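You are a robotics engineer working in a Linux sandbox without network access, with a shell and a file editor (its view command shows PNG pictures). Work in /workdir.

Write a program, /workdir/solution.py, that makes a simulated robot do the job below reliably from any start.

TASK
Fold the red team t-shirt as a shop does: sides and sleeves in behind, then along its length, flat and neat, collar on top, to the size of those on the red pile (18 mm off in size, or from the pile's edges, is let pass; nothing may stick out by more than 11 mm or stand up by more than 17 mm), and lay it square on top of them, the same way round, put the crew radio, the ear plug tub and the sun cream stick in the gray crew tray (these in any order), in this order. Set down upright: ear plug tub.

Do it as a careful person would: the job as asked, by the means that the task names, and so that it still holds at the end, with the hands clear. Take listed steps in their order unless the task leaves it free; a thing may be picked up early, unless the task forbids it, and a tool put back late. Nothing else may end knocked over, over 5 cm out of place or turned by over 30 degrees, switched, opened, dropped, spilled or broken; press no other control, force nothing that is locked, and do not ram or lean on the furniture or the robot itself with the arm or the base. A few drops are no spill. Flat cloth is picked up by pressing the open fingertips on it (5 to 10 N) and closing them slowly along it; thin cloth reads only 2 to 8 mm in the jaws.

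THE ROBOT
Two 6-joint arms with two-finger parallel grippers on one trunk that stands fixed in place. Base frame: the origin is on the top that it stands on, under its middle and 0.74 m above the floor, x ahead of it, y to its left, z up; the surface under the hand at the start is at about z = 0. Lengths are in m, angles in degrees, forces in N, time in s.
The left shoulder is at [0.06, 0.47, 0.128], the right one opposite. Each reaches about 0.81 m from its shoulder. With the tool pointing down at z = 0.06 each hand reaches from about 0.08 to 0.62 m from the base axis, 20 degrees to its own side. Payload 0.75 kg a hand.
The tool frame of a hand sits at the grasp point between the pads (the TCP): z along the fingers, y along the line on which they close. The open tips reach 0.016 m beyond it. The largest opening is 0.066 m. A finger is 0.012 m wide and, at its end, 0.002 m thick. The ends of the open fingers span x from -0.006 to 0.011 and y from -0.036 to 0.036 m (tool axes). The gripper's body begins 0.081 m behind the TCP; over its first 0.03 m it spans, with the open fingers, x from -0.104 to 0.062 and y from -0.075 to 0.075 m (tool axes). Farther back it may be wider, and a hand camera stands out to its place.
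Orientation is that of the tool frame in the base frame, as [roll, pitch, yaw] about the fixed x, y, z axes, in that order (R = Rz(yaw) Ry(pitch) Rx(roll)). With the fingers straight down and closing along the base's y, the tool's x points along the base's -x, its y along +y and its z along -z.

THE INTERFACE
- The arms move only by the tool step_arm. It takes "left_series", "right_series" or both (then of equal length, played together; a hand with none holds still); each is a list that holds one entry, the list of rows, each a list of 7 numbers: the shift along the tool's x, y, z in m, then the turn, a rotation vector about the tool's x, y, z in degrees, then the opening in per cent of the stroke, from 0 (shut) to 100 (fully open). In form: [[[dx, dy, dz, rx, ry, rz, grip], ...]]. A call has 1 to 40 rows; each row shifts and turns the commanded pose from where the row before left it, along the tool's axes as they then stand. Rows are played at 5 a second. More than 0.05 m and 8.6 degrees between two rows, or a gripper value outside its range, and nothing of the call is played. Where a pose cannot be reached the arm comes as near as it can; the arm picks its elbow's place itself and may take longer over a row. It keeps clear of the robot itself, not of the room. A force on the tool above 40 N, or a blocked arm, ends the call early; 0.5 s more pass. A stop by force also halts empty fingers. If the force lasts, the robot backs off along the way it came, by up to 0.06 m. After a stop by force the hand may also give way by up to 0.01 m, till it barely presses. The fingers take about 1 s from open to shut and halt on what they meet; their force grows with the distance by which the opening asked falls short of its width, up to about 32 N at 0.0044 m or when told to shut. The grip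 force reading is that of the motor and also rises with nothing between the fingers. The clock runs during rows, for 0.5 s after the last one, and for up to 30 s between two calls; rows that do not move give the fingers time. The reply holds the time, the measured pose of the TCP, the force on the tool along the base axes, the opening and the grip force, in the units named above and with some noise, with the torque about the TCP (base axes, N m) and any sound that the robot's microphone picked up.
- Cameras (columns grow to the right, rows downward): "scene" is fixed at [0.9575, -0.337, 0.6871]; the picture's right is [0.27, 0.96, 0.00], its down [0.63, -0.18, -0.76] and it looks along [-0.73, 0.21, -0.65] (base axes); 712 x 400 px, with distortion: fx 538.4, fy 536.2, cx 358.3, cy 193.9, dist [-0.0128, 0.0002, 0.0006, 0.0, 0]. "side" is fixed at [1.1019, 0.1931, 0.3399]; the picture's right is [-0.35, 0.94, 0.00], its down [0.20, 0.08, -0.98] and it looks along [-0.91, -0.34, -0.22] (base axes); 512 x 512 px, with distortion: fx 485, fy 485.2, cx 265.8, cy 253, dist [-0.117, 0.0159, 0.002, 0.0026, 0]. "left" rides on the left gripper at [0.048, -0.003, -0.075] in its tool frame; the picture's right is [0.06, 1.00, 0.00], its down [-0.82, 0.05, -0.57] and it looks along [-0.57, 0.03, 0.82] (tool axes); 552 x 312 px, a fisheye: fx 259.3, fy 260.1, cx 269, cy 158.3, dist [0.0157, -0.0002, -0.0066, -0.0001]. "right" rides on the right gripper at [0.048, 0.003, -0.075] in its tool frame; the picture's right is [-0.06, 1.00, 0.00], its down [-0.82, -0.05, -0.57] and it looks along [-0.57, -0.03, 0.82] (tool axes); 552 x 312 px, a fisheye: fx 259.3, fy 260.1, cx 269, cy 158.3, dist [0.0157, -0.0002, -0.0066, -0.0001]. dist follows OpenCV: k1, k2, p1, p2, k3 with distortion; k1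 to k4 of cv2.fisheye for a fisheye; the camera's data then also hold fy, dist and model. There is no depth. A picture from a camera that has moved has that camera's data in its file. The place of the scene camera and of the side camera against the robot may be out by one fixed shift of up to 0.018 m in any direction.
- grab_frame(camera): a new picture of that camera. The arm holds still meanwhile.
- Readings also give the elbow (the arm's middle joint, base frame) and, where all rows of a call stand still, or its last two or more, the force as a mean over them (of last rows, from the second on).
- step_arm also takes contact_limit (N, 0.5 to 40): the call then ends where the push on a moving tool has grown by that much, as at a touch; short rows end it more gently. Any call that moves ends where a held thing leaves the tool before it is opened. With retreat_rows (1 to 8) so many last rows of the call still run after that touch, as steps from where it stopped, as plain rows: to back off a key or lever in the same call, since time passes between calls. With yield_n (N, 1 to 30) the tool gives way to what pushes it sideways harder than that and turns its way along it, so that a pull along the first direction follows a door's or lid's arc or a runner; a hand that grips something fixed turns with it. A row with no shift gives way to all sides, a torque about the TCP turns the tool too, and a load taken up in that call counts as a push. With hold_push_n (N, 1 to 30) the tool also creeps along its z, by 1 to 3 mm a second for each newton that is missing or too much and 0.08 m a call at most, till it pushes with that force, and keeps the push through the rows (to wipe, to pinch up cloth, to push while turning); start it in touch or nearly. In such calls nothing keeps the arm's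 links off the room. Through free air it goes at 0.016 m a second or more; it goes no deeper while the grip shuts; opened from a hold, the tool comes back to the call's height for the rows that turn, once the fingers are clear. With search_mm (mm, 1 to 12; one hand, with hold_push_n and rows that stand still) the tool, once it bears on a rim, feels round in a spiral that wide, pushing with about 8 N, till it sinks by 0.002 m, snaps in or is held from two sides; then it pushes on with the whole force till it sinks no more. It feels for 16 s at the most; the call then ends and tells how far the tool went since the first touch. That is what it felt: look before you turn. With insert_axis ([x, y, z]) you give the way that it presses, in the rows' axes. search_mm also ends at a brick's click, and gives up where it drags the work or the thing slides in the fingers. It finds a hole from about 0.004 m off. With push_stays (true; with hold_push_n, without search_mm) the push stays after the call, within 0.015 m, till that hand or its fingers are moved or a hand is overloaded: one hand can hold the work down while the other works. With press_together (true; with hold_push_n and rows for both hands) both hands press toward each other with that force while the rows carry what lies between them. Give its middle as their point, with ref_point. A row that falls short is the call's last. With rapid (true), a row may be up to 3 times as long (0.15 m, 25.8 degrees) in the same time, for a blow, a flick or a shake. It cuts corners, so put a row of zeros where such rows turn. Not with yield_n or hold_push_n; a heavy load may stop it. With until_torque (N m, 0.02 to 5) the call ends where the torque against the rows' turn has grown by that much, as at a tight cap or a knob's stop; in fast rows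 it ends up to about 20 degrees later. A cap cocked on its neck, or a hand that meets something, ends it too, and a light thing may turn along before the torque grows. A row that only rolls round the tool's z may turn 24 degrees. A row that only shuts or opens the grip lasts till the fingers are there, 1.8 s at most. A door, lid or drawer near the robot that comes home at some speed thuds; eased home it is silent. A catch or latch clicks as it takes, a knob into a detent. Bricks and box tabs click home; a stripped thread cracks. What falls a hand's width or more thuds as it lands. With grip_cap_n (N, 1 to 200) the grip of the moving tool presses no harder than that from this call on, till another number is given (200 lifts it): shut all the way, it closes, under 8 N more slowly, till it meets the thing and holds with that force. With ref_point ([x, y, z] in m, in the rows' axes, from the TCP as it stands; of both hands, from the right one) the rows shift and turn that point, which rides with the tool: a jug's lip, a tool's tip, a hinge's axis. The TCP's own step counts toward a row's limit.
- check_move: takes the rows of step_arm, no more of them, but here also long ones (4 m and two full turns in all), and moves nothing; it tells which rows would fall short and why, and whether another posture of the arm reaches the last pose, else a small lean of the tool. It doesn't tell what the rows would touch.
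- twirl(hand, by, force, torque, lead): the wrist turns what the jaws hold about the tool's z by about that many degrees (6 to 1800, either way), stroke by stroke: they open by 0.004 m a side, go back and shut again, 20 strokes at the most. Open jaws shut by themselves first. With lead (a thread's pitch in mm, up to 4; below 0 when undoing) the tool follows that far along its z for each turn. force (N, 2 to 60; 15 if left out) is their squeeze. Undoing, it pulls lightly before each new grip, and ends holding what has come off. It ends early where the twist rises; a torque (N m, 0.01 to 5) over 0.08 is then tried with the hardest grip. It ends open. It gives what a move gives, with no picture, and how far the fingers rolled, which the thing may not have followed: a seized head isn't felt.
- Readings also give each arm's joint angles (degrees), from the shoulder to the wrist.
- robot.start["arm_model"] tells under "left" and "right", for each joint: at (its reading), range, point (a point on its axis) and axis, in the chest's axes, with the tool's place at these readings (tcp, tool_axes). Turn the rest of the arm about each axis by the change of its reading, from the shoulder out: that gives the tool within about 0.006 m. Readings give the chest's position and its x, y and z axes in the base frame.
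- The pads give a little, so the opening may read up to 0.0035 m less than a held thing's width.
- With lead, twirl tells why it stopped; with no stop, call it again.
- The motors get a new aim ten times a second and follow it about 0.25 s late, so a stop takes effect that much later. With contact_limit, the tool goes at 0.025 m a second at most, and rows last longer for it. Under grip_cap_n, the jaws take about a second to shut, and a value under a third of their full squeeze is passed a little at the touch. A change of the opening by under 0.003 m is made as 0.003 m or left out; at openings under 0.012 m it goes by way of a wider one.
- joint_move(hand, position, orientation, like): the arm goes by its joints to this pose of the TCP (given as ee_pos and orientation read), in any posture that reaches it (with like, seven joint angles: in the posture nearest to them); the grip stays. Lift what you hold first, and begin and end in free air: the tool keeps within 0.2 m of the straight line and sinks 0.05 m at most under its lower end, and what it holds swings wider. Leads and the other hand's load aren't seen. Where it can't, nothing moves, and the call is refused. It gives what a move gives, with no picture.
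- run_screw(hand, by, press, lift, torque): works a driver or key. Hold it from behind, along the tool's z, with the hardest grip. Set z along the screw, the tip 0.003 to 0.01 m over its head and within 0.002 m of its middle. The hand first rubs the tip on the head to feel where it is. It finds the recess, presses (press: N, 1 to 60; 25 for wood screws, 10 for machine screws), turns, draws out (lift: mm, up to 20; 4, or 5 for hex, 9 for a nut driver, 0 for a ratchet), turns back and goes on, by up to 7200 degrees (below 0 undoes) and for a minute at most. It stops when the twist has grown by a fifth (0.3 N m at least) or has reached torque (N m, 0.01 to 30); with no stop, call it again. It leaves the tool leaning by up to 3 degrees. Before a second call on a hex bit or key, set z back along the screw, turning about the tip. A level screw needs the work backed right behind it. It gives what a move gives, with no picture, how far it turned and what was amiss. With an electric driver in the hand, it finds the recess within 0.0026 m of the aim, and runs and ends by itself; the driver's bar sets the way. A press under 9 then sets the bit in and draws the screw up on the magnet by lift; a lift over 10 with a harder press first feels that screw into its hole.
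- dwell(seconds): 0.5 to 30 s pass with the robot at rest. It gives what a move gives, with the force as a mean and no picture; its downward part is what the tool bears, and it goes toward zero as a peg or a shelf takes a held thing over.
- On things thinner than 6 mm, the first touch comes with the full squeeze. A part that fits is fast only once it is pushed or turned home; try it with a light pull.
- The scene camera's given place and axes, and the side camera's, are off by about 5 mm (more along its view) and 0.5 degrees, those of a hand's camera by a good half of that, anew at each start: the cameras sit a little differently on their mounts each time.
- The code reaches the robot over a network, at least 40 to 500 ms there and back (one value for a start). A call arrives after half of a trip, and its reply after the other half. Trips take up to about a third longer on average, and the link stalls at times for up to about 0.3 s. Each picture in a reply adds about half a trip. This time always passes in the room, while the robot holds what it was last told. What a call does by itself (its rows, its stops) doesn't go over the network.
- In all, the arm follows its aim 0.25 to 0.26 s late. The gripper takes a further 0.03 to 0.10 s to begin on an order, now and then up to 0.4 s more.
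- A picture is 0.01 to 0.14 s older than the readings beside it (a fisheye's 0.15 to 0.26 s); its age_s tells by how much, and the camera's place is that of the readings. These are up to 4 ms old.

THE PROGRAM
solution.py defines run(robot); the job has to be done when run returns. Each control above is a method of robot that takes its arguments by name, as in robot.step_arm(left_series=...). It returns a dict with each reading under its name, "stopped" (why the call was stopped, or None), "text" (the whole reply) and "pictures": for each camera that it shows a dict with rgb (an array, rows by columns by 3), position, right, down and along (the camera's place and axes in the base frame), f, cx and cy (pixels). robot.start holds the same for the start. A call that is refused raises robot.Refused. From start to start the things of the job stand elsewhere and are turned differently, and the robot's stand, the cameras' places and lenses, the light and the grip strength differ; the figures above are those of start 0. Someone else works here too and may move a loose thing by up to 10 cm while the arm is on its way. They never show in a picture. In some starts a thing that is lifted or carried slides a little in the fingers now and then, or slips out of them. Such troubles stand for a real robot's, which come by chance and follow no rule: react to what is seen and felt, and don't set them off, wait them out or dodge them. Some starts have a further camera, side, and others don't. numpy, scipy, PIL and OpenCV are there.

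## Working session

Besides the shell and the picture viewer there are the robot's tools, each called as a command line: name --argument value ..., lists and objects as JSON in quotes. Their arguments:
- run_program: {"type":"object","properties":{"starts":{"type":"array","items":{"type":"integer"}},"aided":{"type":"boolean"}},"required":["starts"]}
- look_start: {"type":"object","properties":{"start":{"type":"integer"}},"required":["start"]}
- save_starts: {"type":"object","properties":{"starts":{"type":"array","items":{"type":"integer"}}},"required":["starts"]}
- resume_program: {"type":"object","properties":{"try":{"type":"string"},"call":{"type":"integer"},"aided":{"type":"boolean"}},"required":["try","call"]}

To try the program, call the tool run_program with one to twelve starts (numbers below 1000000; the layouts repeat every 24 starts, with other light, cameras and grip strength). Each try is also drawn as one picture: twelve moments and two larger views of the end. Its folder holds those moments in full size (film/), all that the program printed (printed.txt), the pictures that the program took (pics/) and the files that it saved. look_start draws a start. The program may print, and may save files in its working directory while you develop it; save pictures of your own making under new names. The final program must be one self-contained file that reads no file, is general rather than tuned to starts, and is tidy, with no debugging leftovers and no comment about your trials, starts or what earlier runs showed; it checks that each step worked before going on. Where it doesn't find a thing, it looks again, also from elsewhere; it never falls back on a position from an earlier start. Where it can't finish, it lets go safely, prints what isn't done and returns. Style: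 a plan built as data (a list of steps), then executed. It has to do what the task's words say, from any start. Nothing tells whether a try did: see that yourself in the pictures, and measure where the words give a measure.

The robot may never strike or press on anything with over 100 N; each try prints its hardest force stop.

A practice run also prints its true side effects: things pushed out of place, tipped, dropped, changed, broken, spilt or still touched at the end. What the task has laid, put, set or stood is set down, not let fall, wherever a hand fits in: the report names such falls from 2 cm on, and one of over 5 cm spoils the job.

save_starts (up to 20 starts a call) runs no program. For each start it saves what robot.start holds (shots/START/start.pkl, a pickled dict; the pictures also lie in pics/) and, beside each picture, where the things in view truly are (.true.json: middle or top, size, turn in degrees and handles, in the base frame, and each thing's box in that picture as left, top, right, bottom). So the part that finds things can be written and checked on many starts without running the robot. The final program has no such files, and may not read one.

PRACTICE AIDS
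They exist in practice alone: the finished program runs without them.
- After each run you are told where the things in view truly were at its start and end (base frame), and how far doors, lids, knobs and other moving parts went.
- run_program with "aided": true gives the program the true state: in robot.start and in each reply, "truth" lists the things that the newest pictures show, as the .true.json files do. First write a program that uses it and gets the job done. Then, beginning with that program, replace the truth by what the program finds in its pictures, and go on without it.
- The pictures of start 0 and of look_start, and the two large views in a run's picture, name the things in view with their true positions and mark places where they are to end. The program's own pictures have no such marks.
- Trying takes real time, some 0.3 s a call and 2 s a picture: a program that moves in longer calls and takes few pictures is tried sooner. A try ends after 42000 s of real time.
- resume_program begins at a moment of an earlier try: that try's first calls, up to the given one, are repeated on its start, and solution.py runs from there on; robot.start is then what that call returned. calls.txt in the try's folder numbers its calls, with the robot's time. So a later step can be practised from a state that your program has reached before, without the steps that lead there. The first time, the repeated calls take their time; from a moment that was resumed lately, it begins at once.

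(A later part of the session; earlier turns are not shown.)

run_program --starts '[276,277,278,279,280,281,282,283,284,285,286,287]' --aided false

```text
start 276: the program ran to its end; ended at 474 s after 238 calls; force stops 0; side effects: none; picture: runs/099_start276/film.png
truly, at the start (base frame, m): red team t-shirt middle [0.321, 0.05, 0.002], its own corners (two of the hem, then the upper outer ends) [[0.581, -0.132, 0.002], [0.581, 0.232, 0.003], [0.194, 0.324, 0.003], [0.194, -0.224, 0.003]], the middle of its top edge [0.097, 0.05, 0.002], 100% lying open; crew radio middle [0.506, -0.24, 0.015], turned 97.0 degrees; gray crew tray top [0.335, -0.35, 0.004], turned 90.0 degrees; ear plug tub middle [0.471, -0.339, 0.023], turned 81.0 degrees; sun cream stick middle [0.522, -0.433, 0.035], turned 108.0 degrees; folded team t-shirt middle [0.402, 0.454, 0.031], turned 88.0 degrees; folded team t-shirt middle [0.404, 0.453, 0.01], turned 85.0 degrees; gray crew tray middle [0.335, -0.35, 0.015], turned 90.0 degrees
truly, at the end (base frame, m): red team t-shirt middle [0.414, 0.462, 0.052], its own corners (two of the hem, then the upper outer ends) [[0.282, 0.423, 0.046], [0.293, 0.503, 0.052], [0.356, 0.403, 0.055], [0.375, 0.515, 0.051]], the middle of its top edge [0.304, 0.473, 0.049], 27% lying open; crew radio middle [0.318, -0.32, 0.019], turned 90.0 degrees; gray crew tray top [0.335, -0.35, 0.004], turned 90.0 degrees; ear plug tub middle [0.376, -0.395, 0.027], turned 71.0 degrees; sun cream stick middle [0.288, -0.398, 0.039], turned 120.0 degrees; folded team t-shirt middle [0.403, 0.457, 0.031], turned 89.0 degrees; gray crew tray middle [0.335, -0.35, 0.015], turned 90.0 degrees; folded team t-shirt middle [0.401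, 0.458, 0.01], turned 88.0 degrees

start 277: the program ran to its end; ended at 389 s after 227 calls; force stops 0; side effects: none; picture: runs/099_start277/film.png
truly, at the start (base frame, m): red team t-shirt middle [0.371, 0.05, 0.002], its own corners (two of the hem, then the upper outer ends) [[0.631, -0.132, 0.002], [0.631, 0.232, 0.003], [0.244, 0.324, 0.003], [0.244, -0.224, 0.003]], the middle of its top edge [0.147, 0.05, 0.002], 100% lying open; crew radio middle [0.547, -0.202, 0.015], turned 97.0 degrees; gray crew tray top [0.385, -0.35, 0.004], turned 90.0 degrees; ear plug tub middle [0.565, -0.281, 0.023], turned 67.0 degrees; sun cream stick middle [0.557, -0.417, 0.035], turned 105.0 degrees; gray crew tray middle [0.385, -0.35, 0.015], turned 90.0 degrees
truly, at the end (base frame, m): red team t-shirt middle [0.475, 0.427, 0.052], its own corners (two of the hem, then the upper outer ends) [[0.348, 0.404, 0.052], [0.357, 0.479, 0.051], [0.436, 0.358, 0.058], [0.447, 0.492, 0.051]], the middle of its top edge [0.358, 0.432, 0.05], 27% lying open; crew radio middle [0.369, -0.317, 0.019], turned 90.0 degrees; gray crew tray top [0.385, -0.35, 0.004], turned 90.0 degrees; ear plug tub middle [0.421, -0.393, 0.027], turned 8.0 degrees; sun cream stick middle [0.338, -0.396, 0.039], turned 118.0 degrees; gray crew tray middle [0.385, -0.35, 0.015], turned 90.0 degrees; folded team t-shirt middle [0.46, 0.428, 0.031], turned 85.0 degrees; folded team t-shirt middle [0.463, 0.433, 0.01], turned 83.0 degrees

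start 278: the program ran to its end; ended at 464 s after 241 calls; force stops 0; side effects: none; picture: runs/099_start278/film.png
truly, at the start (base frame, m): red team t-shirt middle [0.321, 0.0, 0.002], its own corners (two of the hem, then the upper outer ends) [[0.581, -0.182, 0.002], [0.581, 0.182, 0.003], [0.194, 0.274, 0.003], [0.194, -0.274, 0.003]], the middle of its top edge [0.097, 0.0, 0.002], 100% lying open; crew radio middle [0.389, -0.239, 0.015], turned 91.0 degrees; gray crew tray top [0.335, -0.4, 0.004], turned 90.0 degrees; ear plug tub middle [0.55, -0.398, 0.023], turned 118.0 degrees; sun cream stick middle [0.525, -0.329, 0.035], turned 122.0 degrees; folded team t-shirt middle [0.361, 0.419, 0.031], turned 107.0 degrees; folded team t-shirt middle [0.363, 0.41, 0.01], turned 105.0 degrees; gray crew tray middle [0.335, -0.4, 0.015], turned 90.0 degrees
truly, at the end (base frame, m): red team t-shirt middle [0.357, 0.42, 0.052], its own corners (two of the hem, then the upper outer ends) [[0.263, 0.316, 0.05], [0.222, 0.42, 0.052], [0.298, 0.377, 0.048], [0.3, 0.428, 0.049]], the middle of its top edge [0.243, 0.408, 0.053], 30% lying open; crew radio middle [0.319, -0.367, 0.019], turned 89.0 degrees; gray crew tray top [0.335, -0.4, 0.004], turned 90.0 degrees; ear plug tub middle [0.376, -0.444, 0.027], turned 108.0 degrees; sun cream stick middle [0.288, -0.449, 0.039], turned 132.0 degrees; folded team t-shirt middle [0.358, 0.422, 0.031], turned 108.0 degrees; folded team t-shirt middle [0.353, 0.417, 0.01], turned 107.0 degrees; gray crew tray middle [0.335, -0.4, 0.015], turned 90.0 degrees

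start 279: the program ran to its end; ended at 516 s after 249 calls; force stops 0; side effects: none; picture: runs/099_start279/film.png
truly, at the start (base frame, m): red team t-shirt middle [0.371, 0.05, 0.002], its own corners (two of the hem, then the upper outer ends) [[0.631, -0.132, 0.002], [0.631, 0.232, 0.003], [0.244, 0.324, 0.003], [0.244, -0.224, 0.003]], the middle of its top edge [0.147, 0.05, 0.002], 100% lying open; crew radio middle [0.566, -0.198, 0.015], turned 71.0 degrees; gray crew tray top [0.385, -0.35, 0.004], turned 90.0 degrees; ear plug tub middle [0.586, -0.372, 0.023], turned 115.0 degrees; sun cream stick middle [0.516, -0.395, 0.035], turned 90.0 degrees; gray crew tray middle [0.385, -0.35, 0.015], turned 90.0 degrees
truly, at the end (base frame, m): red team t-shirt middle [0.423, 0.472, 0.052], its own corners (two of the hem, then the upper outer ends) [[0.313, 0.411, 0.048], [0.29, 0.506, 0.046], [0.381, 0.404, 0.055], [0.376, 0.517, 0.051]], the middle of its top edge [0.305, 0.465, 0.049], 28% lying open; crew radio middle [0.366, -0.318, 0.019], turned 90.0 degrees; gray crew tray top [0.385, -0.35, 0.004], turned 90.0 degrees; ear plug tub middle [0.425, -0.394, 0.027], turned 105.0 degrees; sun cream stick middle [0.338, -0.398, 0.039], turned 101.0 degrees; folded team t-shirt middle [0.415, 0.478, 0.031], turned 95.0 degrees; gray crew tray middle [0.385, -0.35, 0.015], turned 90.0 degrees; folded team t-shirt middle [0.409, 0.472, 0.01], turned 94.0 degrees

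start 280: the program ran to its end; ended at 451 s after 244 calls; force stops 0; side effects: none; picture: runs/099_start280/film.png
truly, at the start (base frame, m): red team t-shirt middle [0.321, 0.05, 0.002], its own corners (two of the hem, then the upper outer ends) [[0.581, -0.132, 0.002], [0.581, 0.232, 0.003], [0.194, 0.324, 0.003], [0.194, -0.224, 0.003]], the middle of its top edge [0.097, 0.05, 0.002], 100% lying open; crew radio middle [0.372, -0.196, 0.015], turned 69.0 degrees; gray crew tray top [0.335, -0.35, 0.004], turned 90.0 degrees; ear plug tub middle [0.492, -0.316, 0.023], turned 80.0 degrees; sun cream stick middle [0.476, -0.453, 0.035], turned 111.0 degrees; folded team t-shirt middle [0.38, 0.485, 0.031], turned 73.0 degrees; folded team t-shirt middle [0.381, 0.481, 0.01], turned 70.0 degrees; gray crew tray middle [0.335, -0.35, 0.015], turned 90.0 degrees
truly, at the end (base frame, m): red team t-shirt middle [0.394, 0.491, 0.052], its own corners (two of the hem, then the upper outer ends) [[0.271, 0.479, 0.051], [0.285, 0.56, 0.052], [0.34, 0.444, 0.056], [0.372, 0.545, 0.051]], the middle of its top edge [0.28, 0.521, 0.049], 28% lying open; crew radio middle [0.321, -0.32, 0.019], turned 90.0 degrees; gray crew tray top [0.335, -0.35, 0.004], turned 90.0 degrees; ear plug tub middle [0.375, -0.395, 0.027], turned 70.0 degrees; sun cream stick middle [0.289, -0.398, 0.039], turned 122.0 degrees; folded team t-shirt middle [0.387, 0.492, 0.031], turned 77.0 degrees; gray crew tray middle [0.335, -0.35, 0.015], turned 90.0 degrees; folded team t-shirt middle [0.381, 0.498, 0.01], turned 76.0 degrees

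start 281: the program ran to its end; ended at 493 s after 256 calls; force stops 0; side effects: none; picture: runs/099_start281/film.png
truly, at the start (base frame, m): red team t-shirt middle [0.321, 0.05, 0.002], its own corners (two of the hem, then the upper outer ends) [[0.581, -0.132, 0.002], [0.581, 0.232, 0.003], [0.194, 0.324, 0.003], [0.194, -0.224, 0.003]], the middle of its top edge [0.097, 0.05, 0.002], 100% lying open; crew radio middle [0.422, -0.208, 0.015], turned 80.0 degrees; gray crew tray top [0.335, -0.35, 0.004], turned 90.0 degrees; ear plug tub middle [0.53, -0.242, 0.023], turned 66.0 degrees; sun cream stick middle [0.476, -0.404, 0.035], turned 100.0 degrees; folded team t-shirt middle [0.35, 0.502, 0.031], turned 109.0 degrees; folded team t-shirt middle [0.352, 0.493, 0.01], turned 106.0 degrees; gray crew tray middle [0.335, -0.35, 0.015], turned 90.0 degrees
truly, at the end (base frame, m): red team t-shirt middle [0.358, 0.504, 0.052], its own corners (two of the hem, then the upper outer ends) [[0.261, 0.402, 0.049], [0.233, 0.508, 0.05], [0.308, 0.445, 0.053], [0.287, 0.505, 0.048]], the middle of its top edge [0.252, 0.468, 0.049], 28% lying open; crew radio middle [0.319, -0.318, 0.019], turned 90.0 degrees; gray crew tray top [0.335, -0.35, 0.004], turned 90.0 degrees; ear plug tub middle [0.374, -0.396, 0.027], turned 107.0 degrees; sun cream stick middle [0.287, -0.397, 0.039], turned 110.0 degrees; folded team t-shirt middle [0.347, 0.505, 0.031], turned 106.0 degrees; gray crew tray middle [0.335, -0.35, 0.015], turned 90.0 degrees; folded team t-shirt middle [0.345, 0.502, 0.01], turned 108.0 degrees
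Not done: smooth the shirt flat and square on the pile (the shirt does not lie square on the pile)

start 282: the program ran to its end; ended at 435 s after 244 calls; force stops 0; side effects: none; picture: runs/099_start282/film.png
truly, at the start (base frame, m): red team t-shirt middle [0.321, 0.0, 0.002], its own corners (two of the hem, then the upper outer ends) [[0.581, -0.182, 0.002], [0.581, 0.182, 0.003], [0.194, 0.274, 0.003], [0.194, -0.274, 0.003]], the middle of its top edge [0.097, 0.0, 0.002], 100% lying open; crew radio middle [0.463, -0.238, 0.015], turned 105.0 degrees; gray crew tray top [0.335, -0.4, 0.004], turned 90.0 degrees; ear plug tub middle [0.528, -0.411, 0.023], turned 65.0 degrees; sun cream stick middle [0.464, -0.324, 0.035], turned 81.0 degrees; folded team t-shirt middle [0.405, 0.422, 0.031], turned 77.0 degrees; folded team t-shirt middle [0.407, 0.423, 0.01], turned 74.0 degrees; gray crew tray middle [0.335, -0.4, 0.015], turned 90.0 degrees
truly, at the end (base frame, m): red team t-shirt middle [0.406, 0.424, 0.052], its own corners (two of the hem, then the upper outer ends) [[0.274, 0.41, 0.049], [0.288, 0.473, 0.053], [0.354, 0.371, 0.055], [0.384, 0.498, 0.051]], the middle of its top edge [0.296, 0.449, 0.05], 27% lying open; crew radio middle [0.32, -0.369, 0.019], turned 89.0 degrees; gray crew tray top [0.335, -0.4, 0.004], turned 90.0 degrees; ear plug tub middle [0.376, -0.445, 0.027], turned 56.0 degrees; sun cream stick middle [0.289, -0.449, 0.039], turned 51.0 degrees; folded team t-shirt middle [0.393, 0.428, 0.031], turned 79.0 degrees; folded team t-shirt middle [0.392, 0.435, 0.01], turned 77.0 degrees; gray crew tray middle [0.335, -0.4, 0.015], turned 90.0 degrees

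start 283: the program ran to its end; ended at 429 s after 245 calls; force stops 0; side effects: none; picture: runs/099_start283/film.png
truly, at the start (base frame, m): red team t-shirt middle [0.371, 0.05, 0.002], its own corners (two of the hem, then the upper outer ends) [[0.631, -0.132, 0.002], [0.631, 0.232, 0.003], [0.244, 0.324, 0.003], [0.244, -0.224, 0.003]], the middle of its top edge [0.147, 0.05, 0.002], 100% lying open; crew radio middle [0.562, -0.198, 0.015], turned 100.0 degrees; gray crew tray top [0.385, -0.35, 0.004], turned 90.0 degrees; ear plug tub middle [0.589, -0.319, 0.023], turned 123.0 degrees; sun cream stick middle [0.559, -0.413, 0.035], turned 108.0 degrees; folded team t-shirt middle [0.381, 0.474, 0.031], turned 97.0 degrees; folded team t-shirt middle [0.38, 0.466, 0.01], turned 94.0 degrees; gray crew tray middle [0.385, -0.35, 0.015], turned 90.0 degrees
truly, at the end (base frame, m): red team t-shirt middle [0.389, 0.48, 0.052], its own corners (two of the hem, then the upper outer ends) [[0.271, 0.411, 0.051], [0.255, 0.512, 0.05], [0.359, 0.407, 0.055], [0.349, 0.524, 0.051]], the middle of its top edge [0.275, 0.468, 0.049], 28% lying open; crew radio middle [0.368, -0.319, 0.019], turned 90.0 degrees; gray crew tray top [0.385, -0.35, 0.004], turned 90.0 degrees; ear plug tub middle [0.425, -0.396, 0.027], turned 95.0 degrees; sun cream stick middle [0.337, -0.399, 0.039], turned 120.0 degrees; folded team t-shirt middle [0.383, 0.478, 0.031], turned 99.0 degrees; folded team t-shirt middle [0.381, 0.471, 0.01], turned 97.0 degrees; gray crew tray middle [0.385, -0.35, 0.015], turned 90.0 degrees

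start 284: the program ran to its end; ended at 574 s after 272 calls; force stops 0; side effects: none; picture: runs/099_start284/film.png
truly, at the start (base frame, m): red team t-shirt middle [0.321, 0.1, 0.002], its own corners (two of the hem, then the upper outer ends) [[0.581, -0.082, 0.002], [0.581, 0.282, 0.003], [0.194, 0.374, 0.003], [0.194, -0.174, 0.003]], the middle of its top edge [0.097, 0.1, 0.002], 100% lying open; crew radio middle [0.508, -0.21, 0.015], turned 91.0 degrees; gray crew tray top [0.335, -0.3, 0.004], turned 90.0 degrees; ear plug tub middle [0.491, -0.293, 0.023], turned 87.0 degrees; sun cream stick middle [0.391, -0.425, 0.035], turned 86.0 degrees; folded team t-shirt middle [0.329, 0.533, 0.031], turned 114.0 degrees; folded team t-shirt middle [0.332, 0.529, 0.01], turned 111.0 degrees; gray crew tray middle [0.335, -0.3, 0.015], turned 90.0 degrees
truly, at the end (base frame, m): red team t-shirt middle [0.337, 0.534, 0.052], its own corners (two of the hem, then the upper outer ends) [[0.241, 0.44, 0.053], [0.213, 0.508, 0.053], [0.337, 0.457, 0.056], [0.284, 0.579, 0.05]], the middle of its top edge [0.238, 0.476, 0.048], 27% lying open; crew radio middle [0.32, -0.271, 0.019], turned 90.0 degrees; gray crew tray top [0.335, -0.3, 0.004], turned 90.0 degrees; ear plug tub middle [0.378, -0.346, 0.027], turned 97.0 degrees; sun cream stick middle [0.29, -0.35, 0.039], turned 26.0 degrees; folded team t-shirt middle [0.327, 0.528, 0.031], turned 116.0 degrees; gray crew tray middle [0.335, -0.3, 0.015], turned 90.0 degrees; folded team t-shirt middle [0.325, 0.53, 0.01], turned 114.0 degrees

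start 285: the program ran to its end; ended at 415 s after 233 calls; force stops 0; side effects: none; picture: runs/099_start285/film.png
truly, at the start (base frame, m): red team t-shirt middle [0.321, 0.05, 0.002], its own corners (two of the hem, then the upper outer ends) [[0.581, -0.132, 0.002], [0.581, 0.232, 0.003], [0.194, 0.324, 0.003], [0.194, -0.224, 0.003]], the middle of its top edge [0.097, 0.05, 0.002], 100% lying open; crew radio middle [0.514, -0.242, 0.015], turned 125.0 degrees; gray crew tray top [0.335, -0.35, 0.004], turned 90.0 degrees; ear plug tub middle [0.507, -0.368, 0.023], turned 59.0 degrees; sun cream stick middle [0.541, -0.437, 0.035], turned 115.0 degrees; folded team t-shirt middle [0.412, 0.478, 0.031], turned 103.0 degrees; folded team t-shirt middle [0.413, 0.468, 0.01], turned 100.0 degrees; gray crew tray middle [0.335, -0.35, 0.015], turned 90.0 degrees
truly, at the end (base frame, m): red team t-shirt middle [0.419, 0.482, 0.052], its own corners (two of the hem, then the upper outer ends) [[0.312, 0.41, 0.051], [0.29, 0.496, 0.052], [0.381, 0.413, 0.056], [0.365, 0.521, 0.051]], the middle of its top edge [0.305, 0.466, 0.049], 28% lying open; crew radio middle [0.32, -0.318, 0.019], turned 90.0 degrees; gray crew tray top [0.335, -0.35, 0.004], turned 90.0 degrees; ear plug tub middle [0.376, -0.393, 0.027], turned 49.0 degrees; sun cream stick middle [0.29, -0.398, 0.039], turned 145.0 degrees; gray crew tray middle [0.335, -0.35, 0.015], turned 90.0 degrees; folded team t-shirt middle [0.41, 0.482, 0.031], turned 103.0 degrees; folded team t-shirt middle [0.407, 0.475, 0.01], turned 102.0 degrees

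start 286: the program ran to its end; ended at 439 s after 239 calls; force stops 0; side effects: none; picture: runs/099_start286/film.png
truly, at the start (base frame, m): red team t-shirt middle [0.371, 0.05, 0.002], its own corners (two of the hem, then the upper outer ends) [[0.631, -0.132, 0.002], [0.631, 0.232, 0.003], [0.244, 0.324, 0.003], [0.244, -0.224, 0.003]], the middle of its top edge [0.147, 0.05, 0.002], 100% lying open; crew radio middle [0.521, -0.218, 0.015], turned 91.0 degrees; gray crew tray top [0.385, -0.35, 0.004], turned 90.0 degrees; ear plug tub middle [0.531, -0.315, 0.023], turned 84.0 degrees; sun cream stick middle [0.542, -0.429, 0.035], turned 81.0 degrees; gray crew tray middle [0.385, -0.35, 0.015], turned 90.0 degrees
truly, at the end (base frame, m): red team t-shirt middle [0.392, 0.476, 0.052], its own corners (two of the hem, then the upper outer ends) [[0.286, 0.404, 0.051], [0.255, 0.491, 0.046], [0.357, 0.401, 0.057], [0.345, 0.519, 0.051]], the middle of its top edge [0.281, 0.449, 0.049], 28% lying open; crew radio middle [0.365, -0.32, 0.019], turned 91.0 degrees; gray crew tray top [0.385, -0.35, 0.004], turned 90.0 degrees; ear plug tub middle [0.426, -0.395, 0.027], turned 105.0 degrees; sun cream stick middle [0.337, -0.401, 0.039], turned 91.0 degrees; folded team t-shirt middle [0.386, 0.476, 0.031], turned 104.0 degrees; folded team t-shirt middle [0.381, 0.47, 0.01], turned 103.0 degrees; gray crew tray middle [0.385, -0.35, 0.015], turned 90.0 degrees

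start 287: the program ran to its end; ended at 451 s after 260 calls; force stops 0; side effects: none; picture: runs/099_start287/film.png
truly, at the start (base frame, m): red team t-shirt middle [0.371, 0.1, 0.002], its own corners (two of the hem, then the upper outer ends) [[0.631, -0.082, 0.002], [0.631, 0.282, 0.003], [0.244, 0.374, 0.003], [0.244, -0.174, 0.003]], the middle of its top edge [0.147, 0.1, 0.002], 100% lying open; crew radio middle [0.563, -0.211, 0.015], turned 76.0 degrees; gray crew tray top [0.385, -0.3, 0.004], turned 90.0 degrees; ear plug tub middle [0.532, -0.333, 0.023], turned 113.0 degrees; sun cream stick middle [0.547, -0.407, 0.035], turned 64.0 degrees; gray crew tray middle [0.385, -0.3, 0.015], turned 90.0 degrees
truly, at the end (base frame, m): red team t-shirt middle [0.437, 0.523, 0.052], its own corners (two of the hem, then the upper outer ends) [[0.325, 0.468, 0.056], [0.302, 0.528, 0.051], [0.425, 0.446, 0.054], [0.374, 0.559, 0.051]], the middle of its top edge [0.33, 0.495, 0.05], 27% lying open; crew radio middle [0.367, -0.269, 0.019], turned 90.0 degrees; gray crew tray top [0.385, -0.3, 0.004], turned 90.0 degrees; ear plug tub middle [0.422, -0.347, 0.027], turned 102.0 degrees; sun cream stick middle [0.337, -0.348, 0.039], turned 34.0 degrees; gray crew tray middle [0.385, -0.3, 0.015], turned 90.0 degrees; folded team t-shirt middle [0.423, 0.52, 0.031], turned 105.0 degrees; folded team t-shirt middle [0.422, 0.515, 0.01], turned 104.0 degrees
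crew radio: it is not between the fingers; trying again
```

```bash
cd /workdir; export OMP_NUM_THREADS=1; timeout 280 python3 dev/fu.py 099 | tee view/fu099.txt; cp view/a.png view/fu099.png; timeout 250 python3 dev/so.py 099 | tee view/so099.txt; cp view/a.png view/so099.png
```

```text
099/276 lay w219 | L[114,109,101] R[105,101,94] w219 fit u[-133,118] v[-105,110] seen 0.91
099/277 lay w214 | L[109,107,102] R[105,101,99] w214 fit u[-132,117] v[-102,110] seen 0.95
099/278 lay w236 | L[123,119,109] R[117,113,107] w240 fit u[-131,111] v[-117,118] seen 0.89
099/279 lay w225 | L[105,105,101] R[120,115,107] w225 fit u[-136,121] v[-120,104] seen 0.92
099/280 lay w215 | L[107,106,102] R[108,107,106] w215 fit u[-134,121] v[-109,106] seen 0.94
099/281 lay w236 | L[105,105,98] R[129,128,111] w234 fit u[-135,114] v[-127,104] seen 0.88
099/282 lay w216 | L[107,107,99] R[110,105,97] w217 fit u[-134,122] v[-103,105] seen 0.88
099/283 lay w218 | L[113,108,104] R[106,105,102] w219 fit u[-134,111] v[-106,113] seen 0.97
099/284 lay w212 | L[106,106,101] R[108,104,96] w214 fit u[-133,117] v[-109,105] seen 0.89
099/285 lay w216 | L[104,104,98] R[111,108,105] w215 fit u[-133,117] v[-107,103] seen 0.91
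099/286 lay w217 | L[109,106,98] R[110,108,102] w219 fit u[-134,116] v[-106,109] seen 0.94
099/287 lay w220 | L[106,106,99] R[113,109,94] w219 fit u[-134,121] v[-104,104] seen 0.90
099/276 size 248x219 fill 0.90 beyond median edge: near,far,left,right [6, 3, 9, 8]
099/277 size 254x216 fill 0.91 beyond median edge: near,far,left,right [9, 2, 3, 8]
099/278 size 251x237 fill 0.87 beyond median edge: near,far,left,right [12, 2, 11, 13]
099/279 size 253x224 fill 0.89 beyond median edge: near,far,left,right [10, 2, 7, 9]
099/280 size 250x219 fill 0.91 beyond median edge: near,far,left,right [13, 3, 5, 6]
099/281 size 251x225 fill 0.88 beyond median edge: near,far,left,right [9, 2, 8, 9]
099/282 size 250x214 fill 0.92 beyond median edge: near,far,left,right [3, 6, 5, 7]
099/283 size 250x223 fill 0.89 beyond median edge: near,far,left,right [11, 2, 8, 9]
099/284 size 250x214 fill 0.91 beyond median edge: near,far,left,right [8, 2, 6, 8]
099/285 size 250x216 fill 0.90 beyond median edge: near,far,left,right [11, 3, 5, 8]
099/286 size 252x227 fill 0.86 beyond median edge: near,far,left,right [11, 3, 9, 14]
099/287 size 250x216 fill 0.89 beyond median edge: near,far,left,right [6, 4, 6, 11]
```

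View /workdir/view/so099.png

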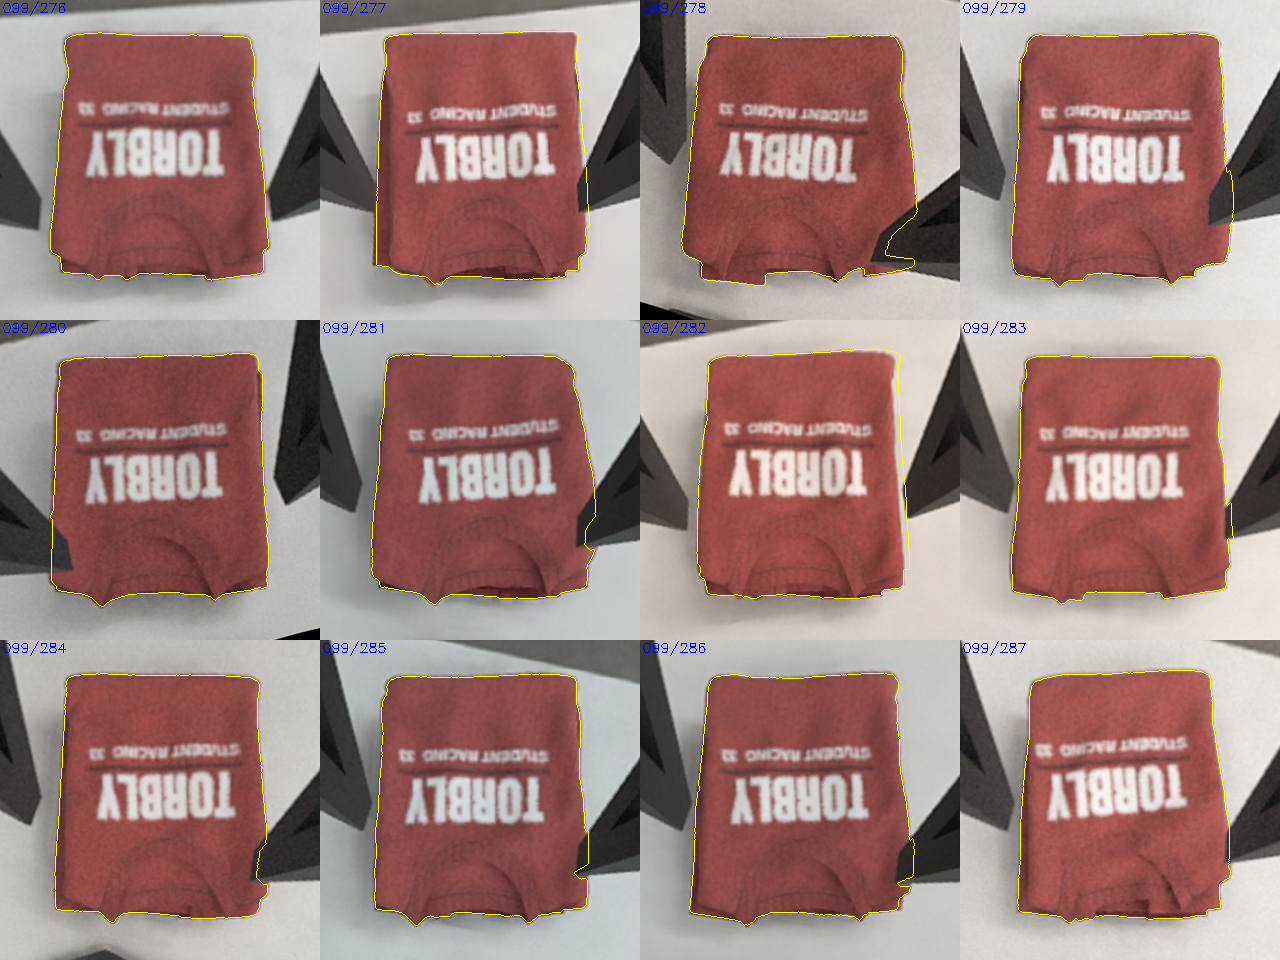

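```bash
cd /workdir && ls && ls src dev && wc -l src/*.py && cat src/[0-9]*.py | diff - solution.py && echo same
```

```text
__pycache__
dev
pics
runs
shots
solution.py
src
src_old1
src_old2
src_old3
src_old4
src_old5
src_old6
src_old7
src_old8
src_old9
start0
view
dev:
a1.py
a10.py
a11.py
a12.py
a13.py
a14.py
a15.py
a2.py
a3.pkl
a3.py
a4.py
a5.py
a6.py
a7.py
a8.py
a9.py
b.sh
cam.py
dbg.py
dr.py
dry.py
dv.py
e1.py
e10.py
e11.py
e12.py
e13.py
e14.py
e15.py
e16.py
e17.py
e18.py
e19.py
e2.py
e20.py
e21.py
e22.py
e23.py
e24.py
e25.py
e26.py
e27.py
e28.py
e29.py
e3.py
e30.py
e31.py
e32.py
e4.py
e40.py
e41.py
e5.py
e6.py
e7.py
e8.py
e9.py
ed.py
en.py
ev.py
feas.py
final_077.py
final_087.py
final_096.py
final_099.py
fl.py
fold_common.py
fs.py
fu.py
fv.py
go.sh
kin.py
lg.sh
lib0.py
lo.py
lp.py
mont.py
off.py
pileo.py
pq.py
pu.py
pv.py
rg.py
rp.py
runner.py
rv.py
sl.py
sm.py
so.py
sp.py
sv.py
t1.py
t2.py
t3.py
t4.py
t5.py
t6.py
t7.py
t8.py
t9.py
tl.py
top.py
tr.py
tr097.py
truth.py
tub90.pkl
tub91.pkl
tub93.pkl
two.py
wd.py
x_f.py
x_lay.py
x_lay2.py
x_lay3.py
x_lay4.py
x_nochk.py
x_p.py
x_rel.py
x_rel2.py
x_res.py
x_res2.py
x_sm.py
x_sm2.py
x_stick.py
x_top.py
x_tub.py
xl.sh

src:
00_head.py
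10_geometry.py
20_arm.py
30_vision.py
40_calibrate.py
50_fold.py
60_pile.py
70_tray.py
80_plan.py
90_run.py
   27 src/00_head.py
   81 src/10_geometry.py
  205 src/20_arm.py
  206 src/30_vision.py
  162 src/40_calibrate.py
  160 src/50_fold.py
  240 src/60_pile.py
  305 src/70_tray.py
   34 src/80_plan.py
   33 src/90_run.py
 1453 total
same
```

```bash
cd /workdir && export OMP_NUM_THREADS=1 && cat dev/fs.py && python dev/fs.py 099; python dev/fs.py 097; python dev/fu.py 099;  python dev/fu.py 097
```

```text
# fs.py run... : unaided runs; shirt after left fold and after length fold
import sys; sys.path.insert(0,'/workdir/dev')
from rp import *
from tl import top
from multiprocessing import Pool
def one(d):
    nm=d.split('/')[-1].replace('_start','/')
    try:
        rig,views=load(d)
        pairs=[(a,b) for a,b in zip(views,views[1:]) if a.camera=='left' and b.camera=='right' and b.n==a.n+1 and abs(tip(a)[1]-tip(b)[1])>160 and abs(tip(a)[0][2]-.22)<.012]
        long=[p for p in pairs if tip(p[0])[0][0]>.27]; short=[p for p in pairs if tip(p[0])[0][0]<.27]
        s=nm; ims=[]
        for p,L,E in ((long[-1],SHIRT_LENGTH,FOLDED_EDGE),(short[0],.244,FOLDED_EDGE)):
            m=(tip(p[0])[0]+tip(p[1])[0])/2; f=fit_shirt(list(p),Shirt(Frame(m[0]-L/2,m[1],0),L,{-1:E,1:E})).values; s+=' | '+sh(f)
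            q=f.frame.shifted(.122); ims.append(np.hstack([top(cam(p[0]),q.x,q.y,q.yaw,.012)[:,:160],top(cam(p[1]),q.x,q.y,q.yaw,.012)[:,160:]]))
        cv2.putText(ims[0],nm,(2,12),0,0.45,(255,0,0),1)
        return s.replace(', ',','),np.vstack(ims)
    except Exception as e: return f'{nm} {e!r}',np.zeros((640,320,3),np.uint8)
if __name__=='__main__':
    ds=[d for a in sys.argv[1:] for d in sorted(glob.glob(f'/workdir/runs/{a}*'))]
    rows=Pool(2).map(one,ds); print('\n'.join(r[0] for r in rows)); ims=[r[1] for r in rows]
    while len(ims)%6: ims.append(np.zeros_like(ims[0]))
    cv2.imwrite('/workdir/view/a.png',np.vstack([np.hstack(ims[i:i+6]) for i in range(0,len(ims),6)]))
099/276 | (76,35,1.3) len 493 skew 1 -1:[92,92,97] 1:[91,94,96] | (92,45,-2.1) len 237 skew -4 -1:[80,110,87] 1:[85,101,92]
099/277 | (79,33,1.1) len 489 skew -1 -1:[91,89,106] 1:[91,90,105] | (89,33,0.7) len 245 skew 3 -1:[85,103,90] 1:[86,99,92]
099/278 | (84,-20,2.1) len 494 skew 2 -1:[98,96,104] 1:[97,97,103] | (97,-14,0.7) len 240 skew -2 -1:[88,109,94] 1:[90,105,96]
099/279 | (77,-8,-0.2) len 496 skew -3 -1:[100,98,99] 1:[101,95,100] | (91,32,0.0) len 245 skew -4 -1:[90,109,93] 1:[95,99,98]
099/280 | (82,30,1.3) len 494 skew -1 -1:[97,99,102] 1:[99,95,104] | (89,43,-2.2) len 245 skew -4 -1:[88,108,96] 1:[92,100,100]
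099/281 | (81,38,1.5) len 493 skew -1 -1:[92,93,101] 1:[94,89,102] | (94,45,-0.6) len 237 skew -2 -1:[85,105,90] 1:[87,101,92]
099/282 | (84,-15,1.3) len 496 skew -3 -1:[89,94,100] 1:[91,91,101] | (96,-24,4.2) len 241 skew 3 -1:[85,94,92] 1:[78,107,85]
099/283 | (78,30,1.7) len 492 skew 0 -1:[95,99,104] 1:[97,94,106] | (88,38,0.0) len 242 skew -1 -1:[92,107,95] 1:[95,101,98]
099/284 | (86,39,0.4) len 493 skew -4 -1:[92,95,102] 1:[94,90,104] | (99,42,-1.5) len 241 skew -1 -1:[85,106,92] 1:[87,103,93]
099/285 | (86,36,0.6) len 492 skew 0 -1:[92,94,103] 1:[93,92,104] | (92,40,-1.1) len 246 skew -4 -1:[91,100,93] 1:[92,97,94]
099/286 | (77,34,1.2) len 494 skew -1 -1:[92,97,103] 1:[95,92,106] | (81,30,1.8) len 248 skew -0 -1:[87,100,98] 1:[81,111,92]
099/287 | (83,40,0.8) len 493 skew -0 -1:[92,93,99] 1:[93,89,100] | (94,54,-3.5) len 240 skew -6 -1:[84,105,90] 1:[89,95,95]
097/240 | (83,34,1.0) len 492 skew -2 -1:[92,93,102] 1:[94,91,103] | (98,33,1.1) len 234 skew -0 -1:[90,103,91] 1:[88,108,89]
097/241 | (84,38,0.6) len 492 skew -1 -1:[93,95,101] 1:[96,89,103] | (94,49,-3.7) len 243 skew -9 -1:[81,114,88] 1:[89,97,96]
097/242 | (85,14,0.8) len 492 skew 1 -1:[90,86,94] 1:[90,88,94] | (98,18,-0.3) len 237 skew 0 -1:[89,95,88] 1:[87,98,86]
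097/243 | (84,36,1.4) len 494 skew -2 -1:[91,95,101] 1:[93,92,103] | (90,39,-0.4) len 245 skew -2 -1:[88,104,90] 1:[89,102,91]
097/244 | (77,42,0.7) len 494 skew -1 -1:[92,95,102] 1:[92,96,101] | (83,50,-0.9) len 245 skew -3 -1:[85,107,91] 1:[89,101,94]
097/245 | (81,46,-0.2) len 492 skew 1 -1:[91,96,97] 1:[93,92,99] | (93,46,-0.9) len 240 skew -3 -1:[89,101,91] 1:[89,100,91]
097/246 | (82,30,2.0) len 495 skew -1 -1:[93,92,99] 1:[94,89,101] | (95,36,0.6) len 241 skew 3 -1:[85,104,92] 1:[88,99,95]
097/247 | (82,35,1.1) len 493 skew -0 -1:[95,95,103] 1:[96,94,103] | (91,40,-0.7) len 243 skew -4 -1:[93,102,94] 1:[93,102,93]
097/248 | (68,44,0.3) len 497 skew -2 -1:[95,97,98] 1:[97,93,100] | (88,48,-1.7) len 236 skew -4 -1:[92,101,90] 1:[90,104,89]
097/249 | (81,36,1.8) len 493 skew -4 -1:[89,93,101] 1:[90,91,102] | (93,35,1.7) len 241 skew -0 -1:[90,94,88] 1:[85,106,82]
097/250 | (83,41,0.1) len 494 skew -3 -1:[93,94,102] 1:[94,93,103] | (96,39,0.7) len 240 skew -2 -1:[90,104,92] 1:[91,102,93]
097/251 | (80,34,1.4) len 496 skew -0 -1:[95,93,99] 1:[94,96,98] | (90,40,-1.1) len 242 skew -4 -1:[88,106,92] 1:[91,98,95]
099/276 lay w219 | L[114,109,101] R[105,101,94] w219 fit u[-133,118] v[-105,110] seen 0.91
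099/277 lay w214 | L[109,107,102] R[105,101,99] w214 fit u[-132,117] v[-102,110] seen 0.95
099/278 lay w236 | L[123,119,109] R[117,113,107] w240 fit u[-131,111] v[-117,118] seen 0.89
099/279 lay w225 | L[105,105,101] R[120,115,107] w225 fit u[-136,121] v[-120,104] seen 0.92
099/280 lay w215 | L[107,106,102] R[108,107,106] w215 fit u[-134,121] v[-109,106] seen 0.94
099/281 lay w236 | L[105,105,98] R[129,128,111] w234 fit u[-135,114] v[-127,104] seen 0.88
099/282 lay w216 | L[107,107,99] R[110,105,97] w217 fit u[-134,122] v[-103,105] seen 0.88
099/283 lay w218 | L[113,108,104] R[106,105,102] w219 fit u[-134,111] v[-106,113] seen 0.97
099/284 lay w212 | L[106,106,101] R[108,104,96] w214 fit u[-133,117] v[-109,105] seen 0.89
099/285 lay w216 | L[104,104,98] R[111,108,105] w215 fit u[-133,117] v[-107,103] seen 0.91
099/286 lay w217 | L[109,106,98] R[110,108,102] w219 fit u[-134,116] v[-106,109] seen 0.94
099/287 lay w220 | L[106,106,99] R[113,109,94] w219 fit u[-134,121] v[-104,104] seen 0.90
097/240 lay w217 | L[105,105,99] R[113,111,104] w218 fit u[-134,119] v[-109,104] seen 0.88
097/241 lay w221 | L[113,107,99] R[108,104,98] w221 fit u[-134,109] v[-107,113] seen 0.91
097/242 lay w220 | L[104,104,99] R[122,117,103] w226 fit u[-136,119] v[-112,105] seen 0.89
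097/243 lay w220 | L[110,106,99] R[111,108,98] w221 fit u[-134,111] v[-108,110] seen 0.92
097/244 lay w219 | L[105,105,97] R[114,110,102] w219 fit u[-134,118] v[-115,103] seen 0.90
097/245 lay w212 | L[105,105,98] R[110,109,103] w215 fit u[-134,113] v[-106,104] seen 0.89
097/246 lay w223 | L[108,105,99] R[116,111,104] w224 fit u[-134,125] v[-110,106] seen 0.91
097/247 lay w222 | L[115,113,105] R[108,106,99] w223 fit u[-134,111] v[-104,116] seen 0.94
097/248 lay w222 | L[112,108,97] R[109,105,102] w221 fit u[-134,112] v[-109,105] seen 0.88
097/249 lay w223 | L[112,108,100] R[111,108,98] w223 fit u[-134,116] v[-106,106] seen 0.87
097/250 lay w219 | L[111,106,100] R[109,106,101] w220 fit u[-132,118] v[-109,109] seen 0.94
097/251 lay w223 | L[113,112,103] R[115,106,98] w228 fit u[-137,119] v[-113,111] seen 0.91
```

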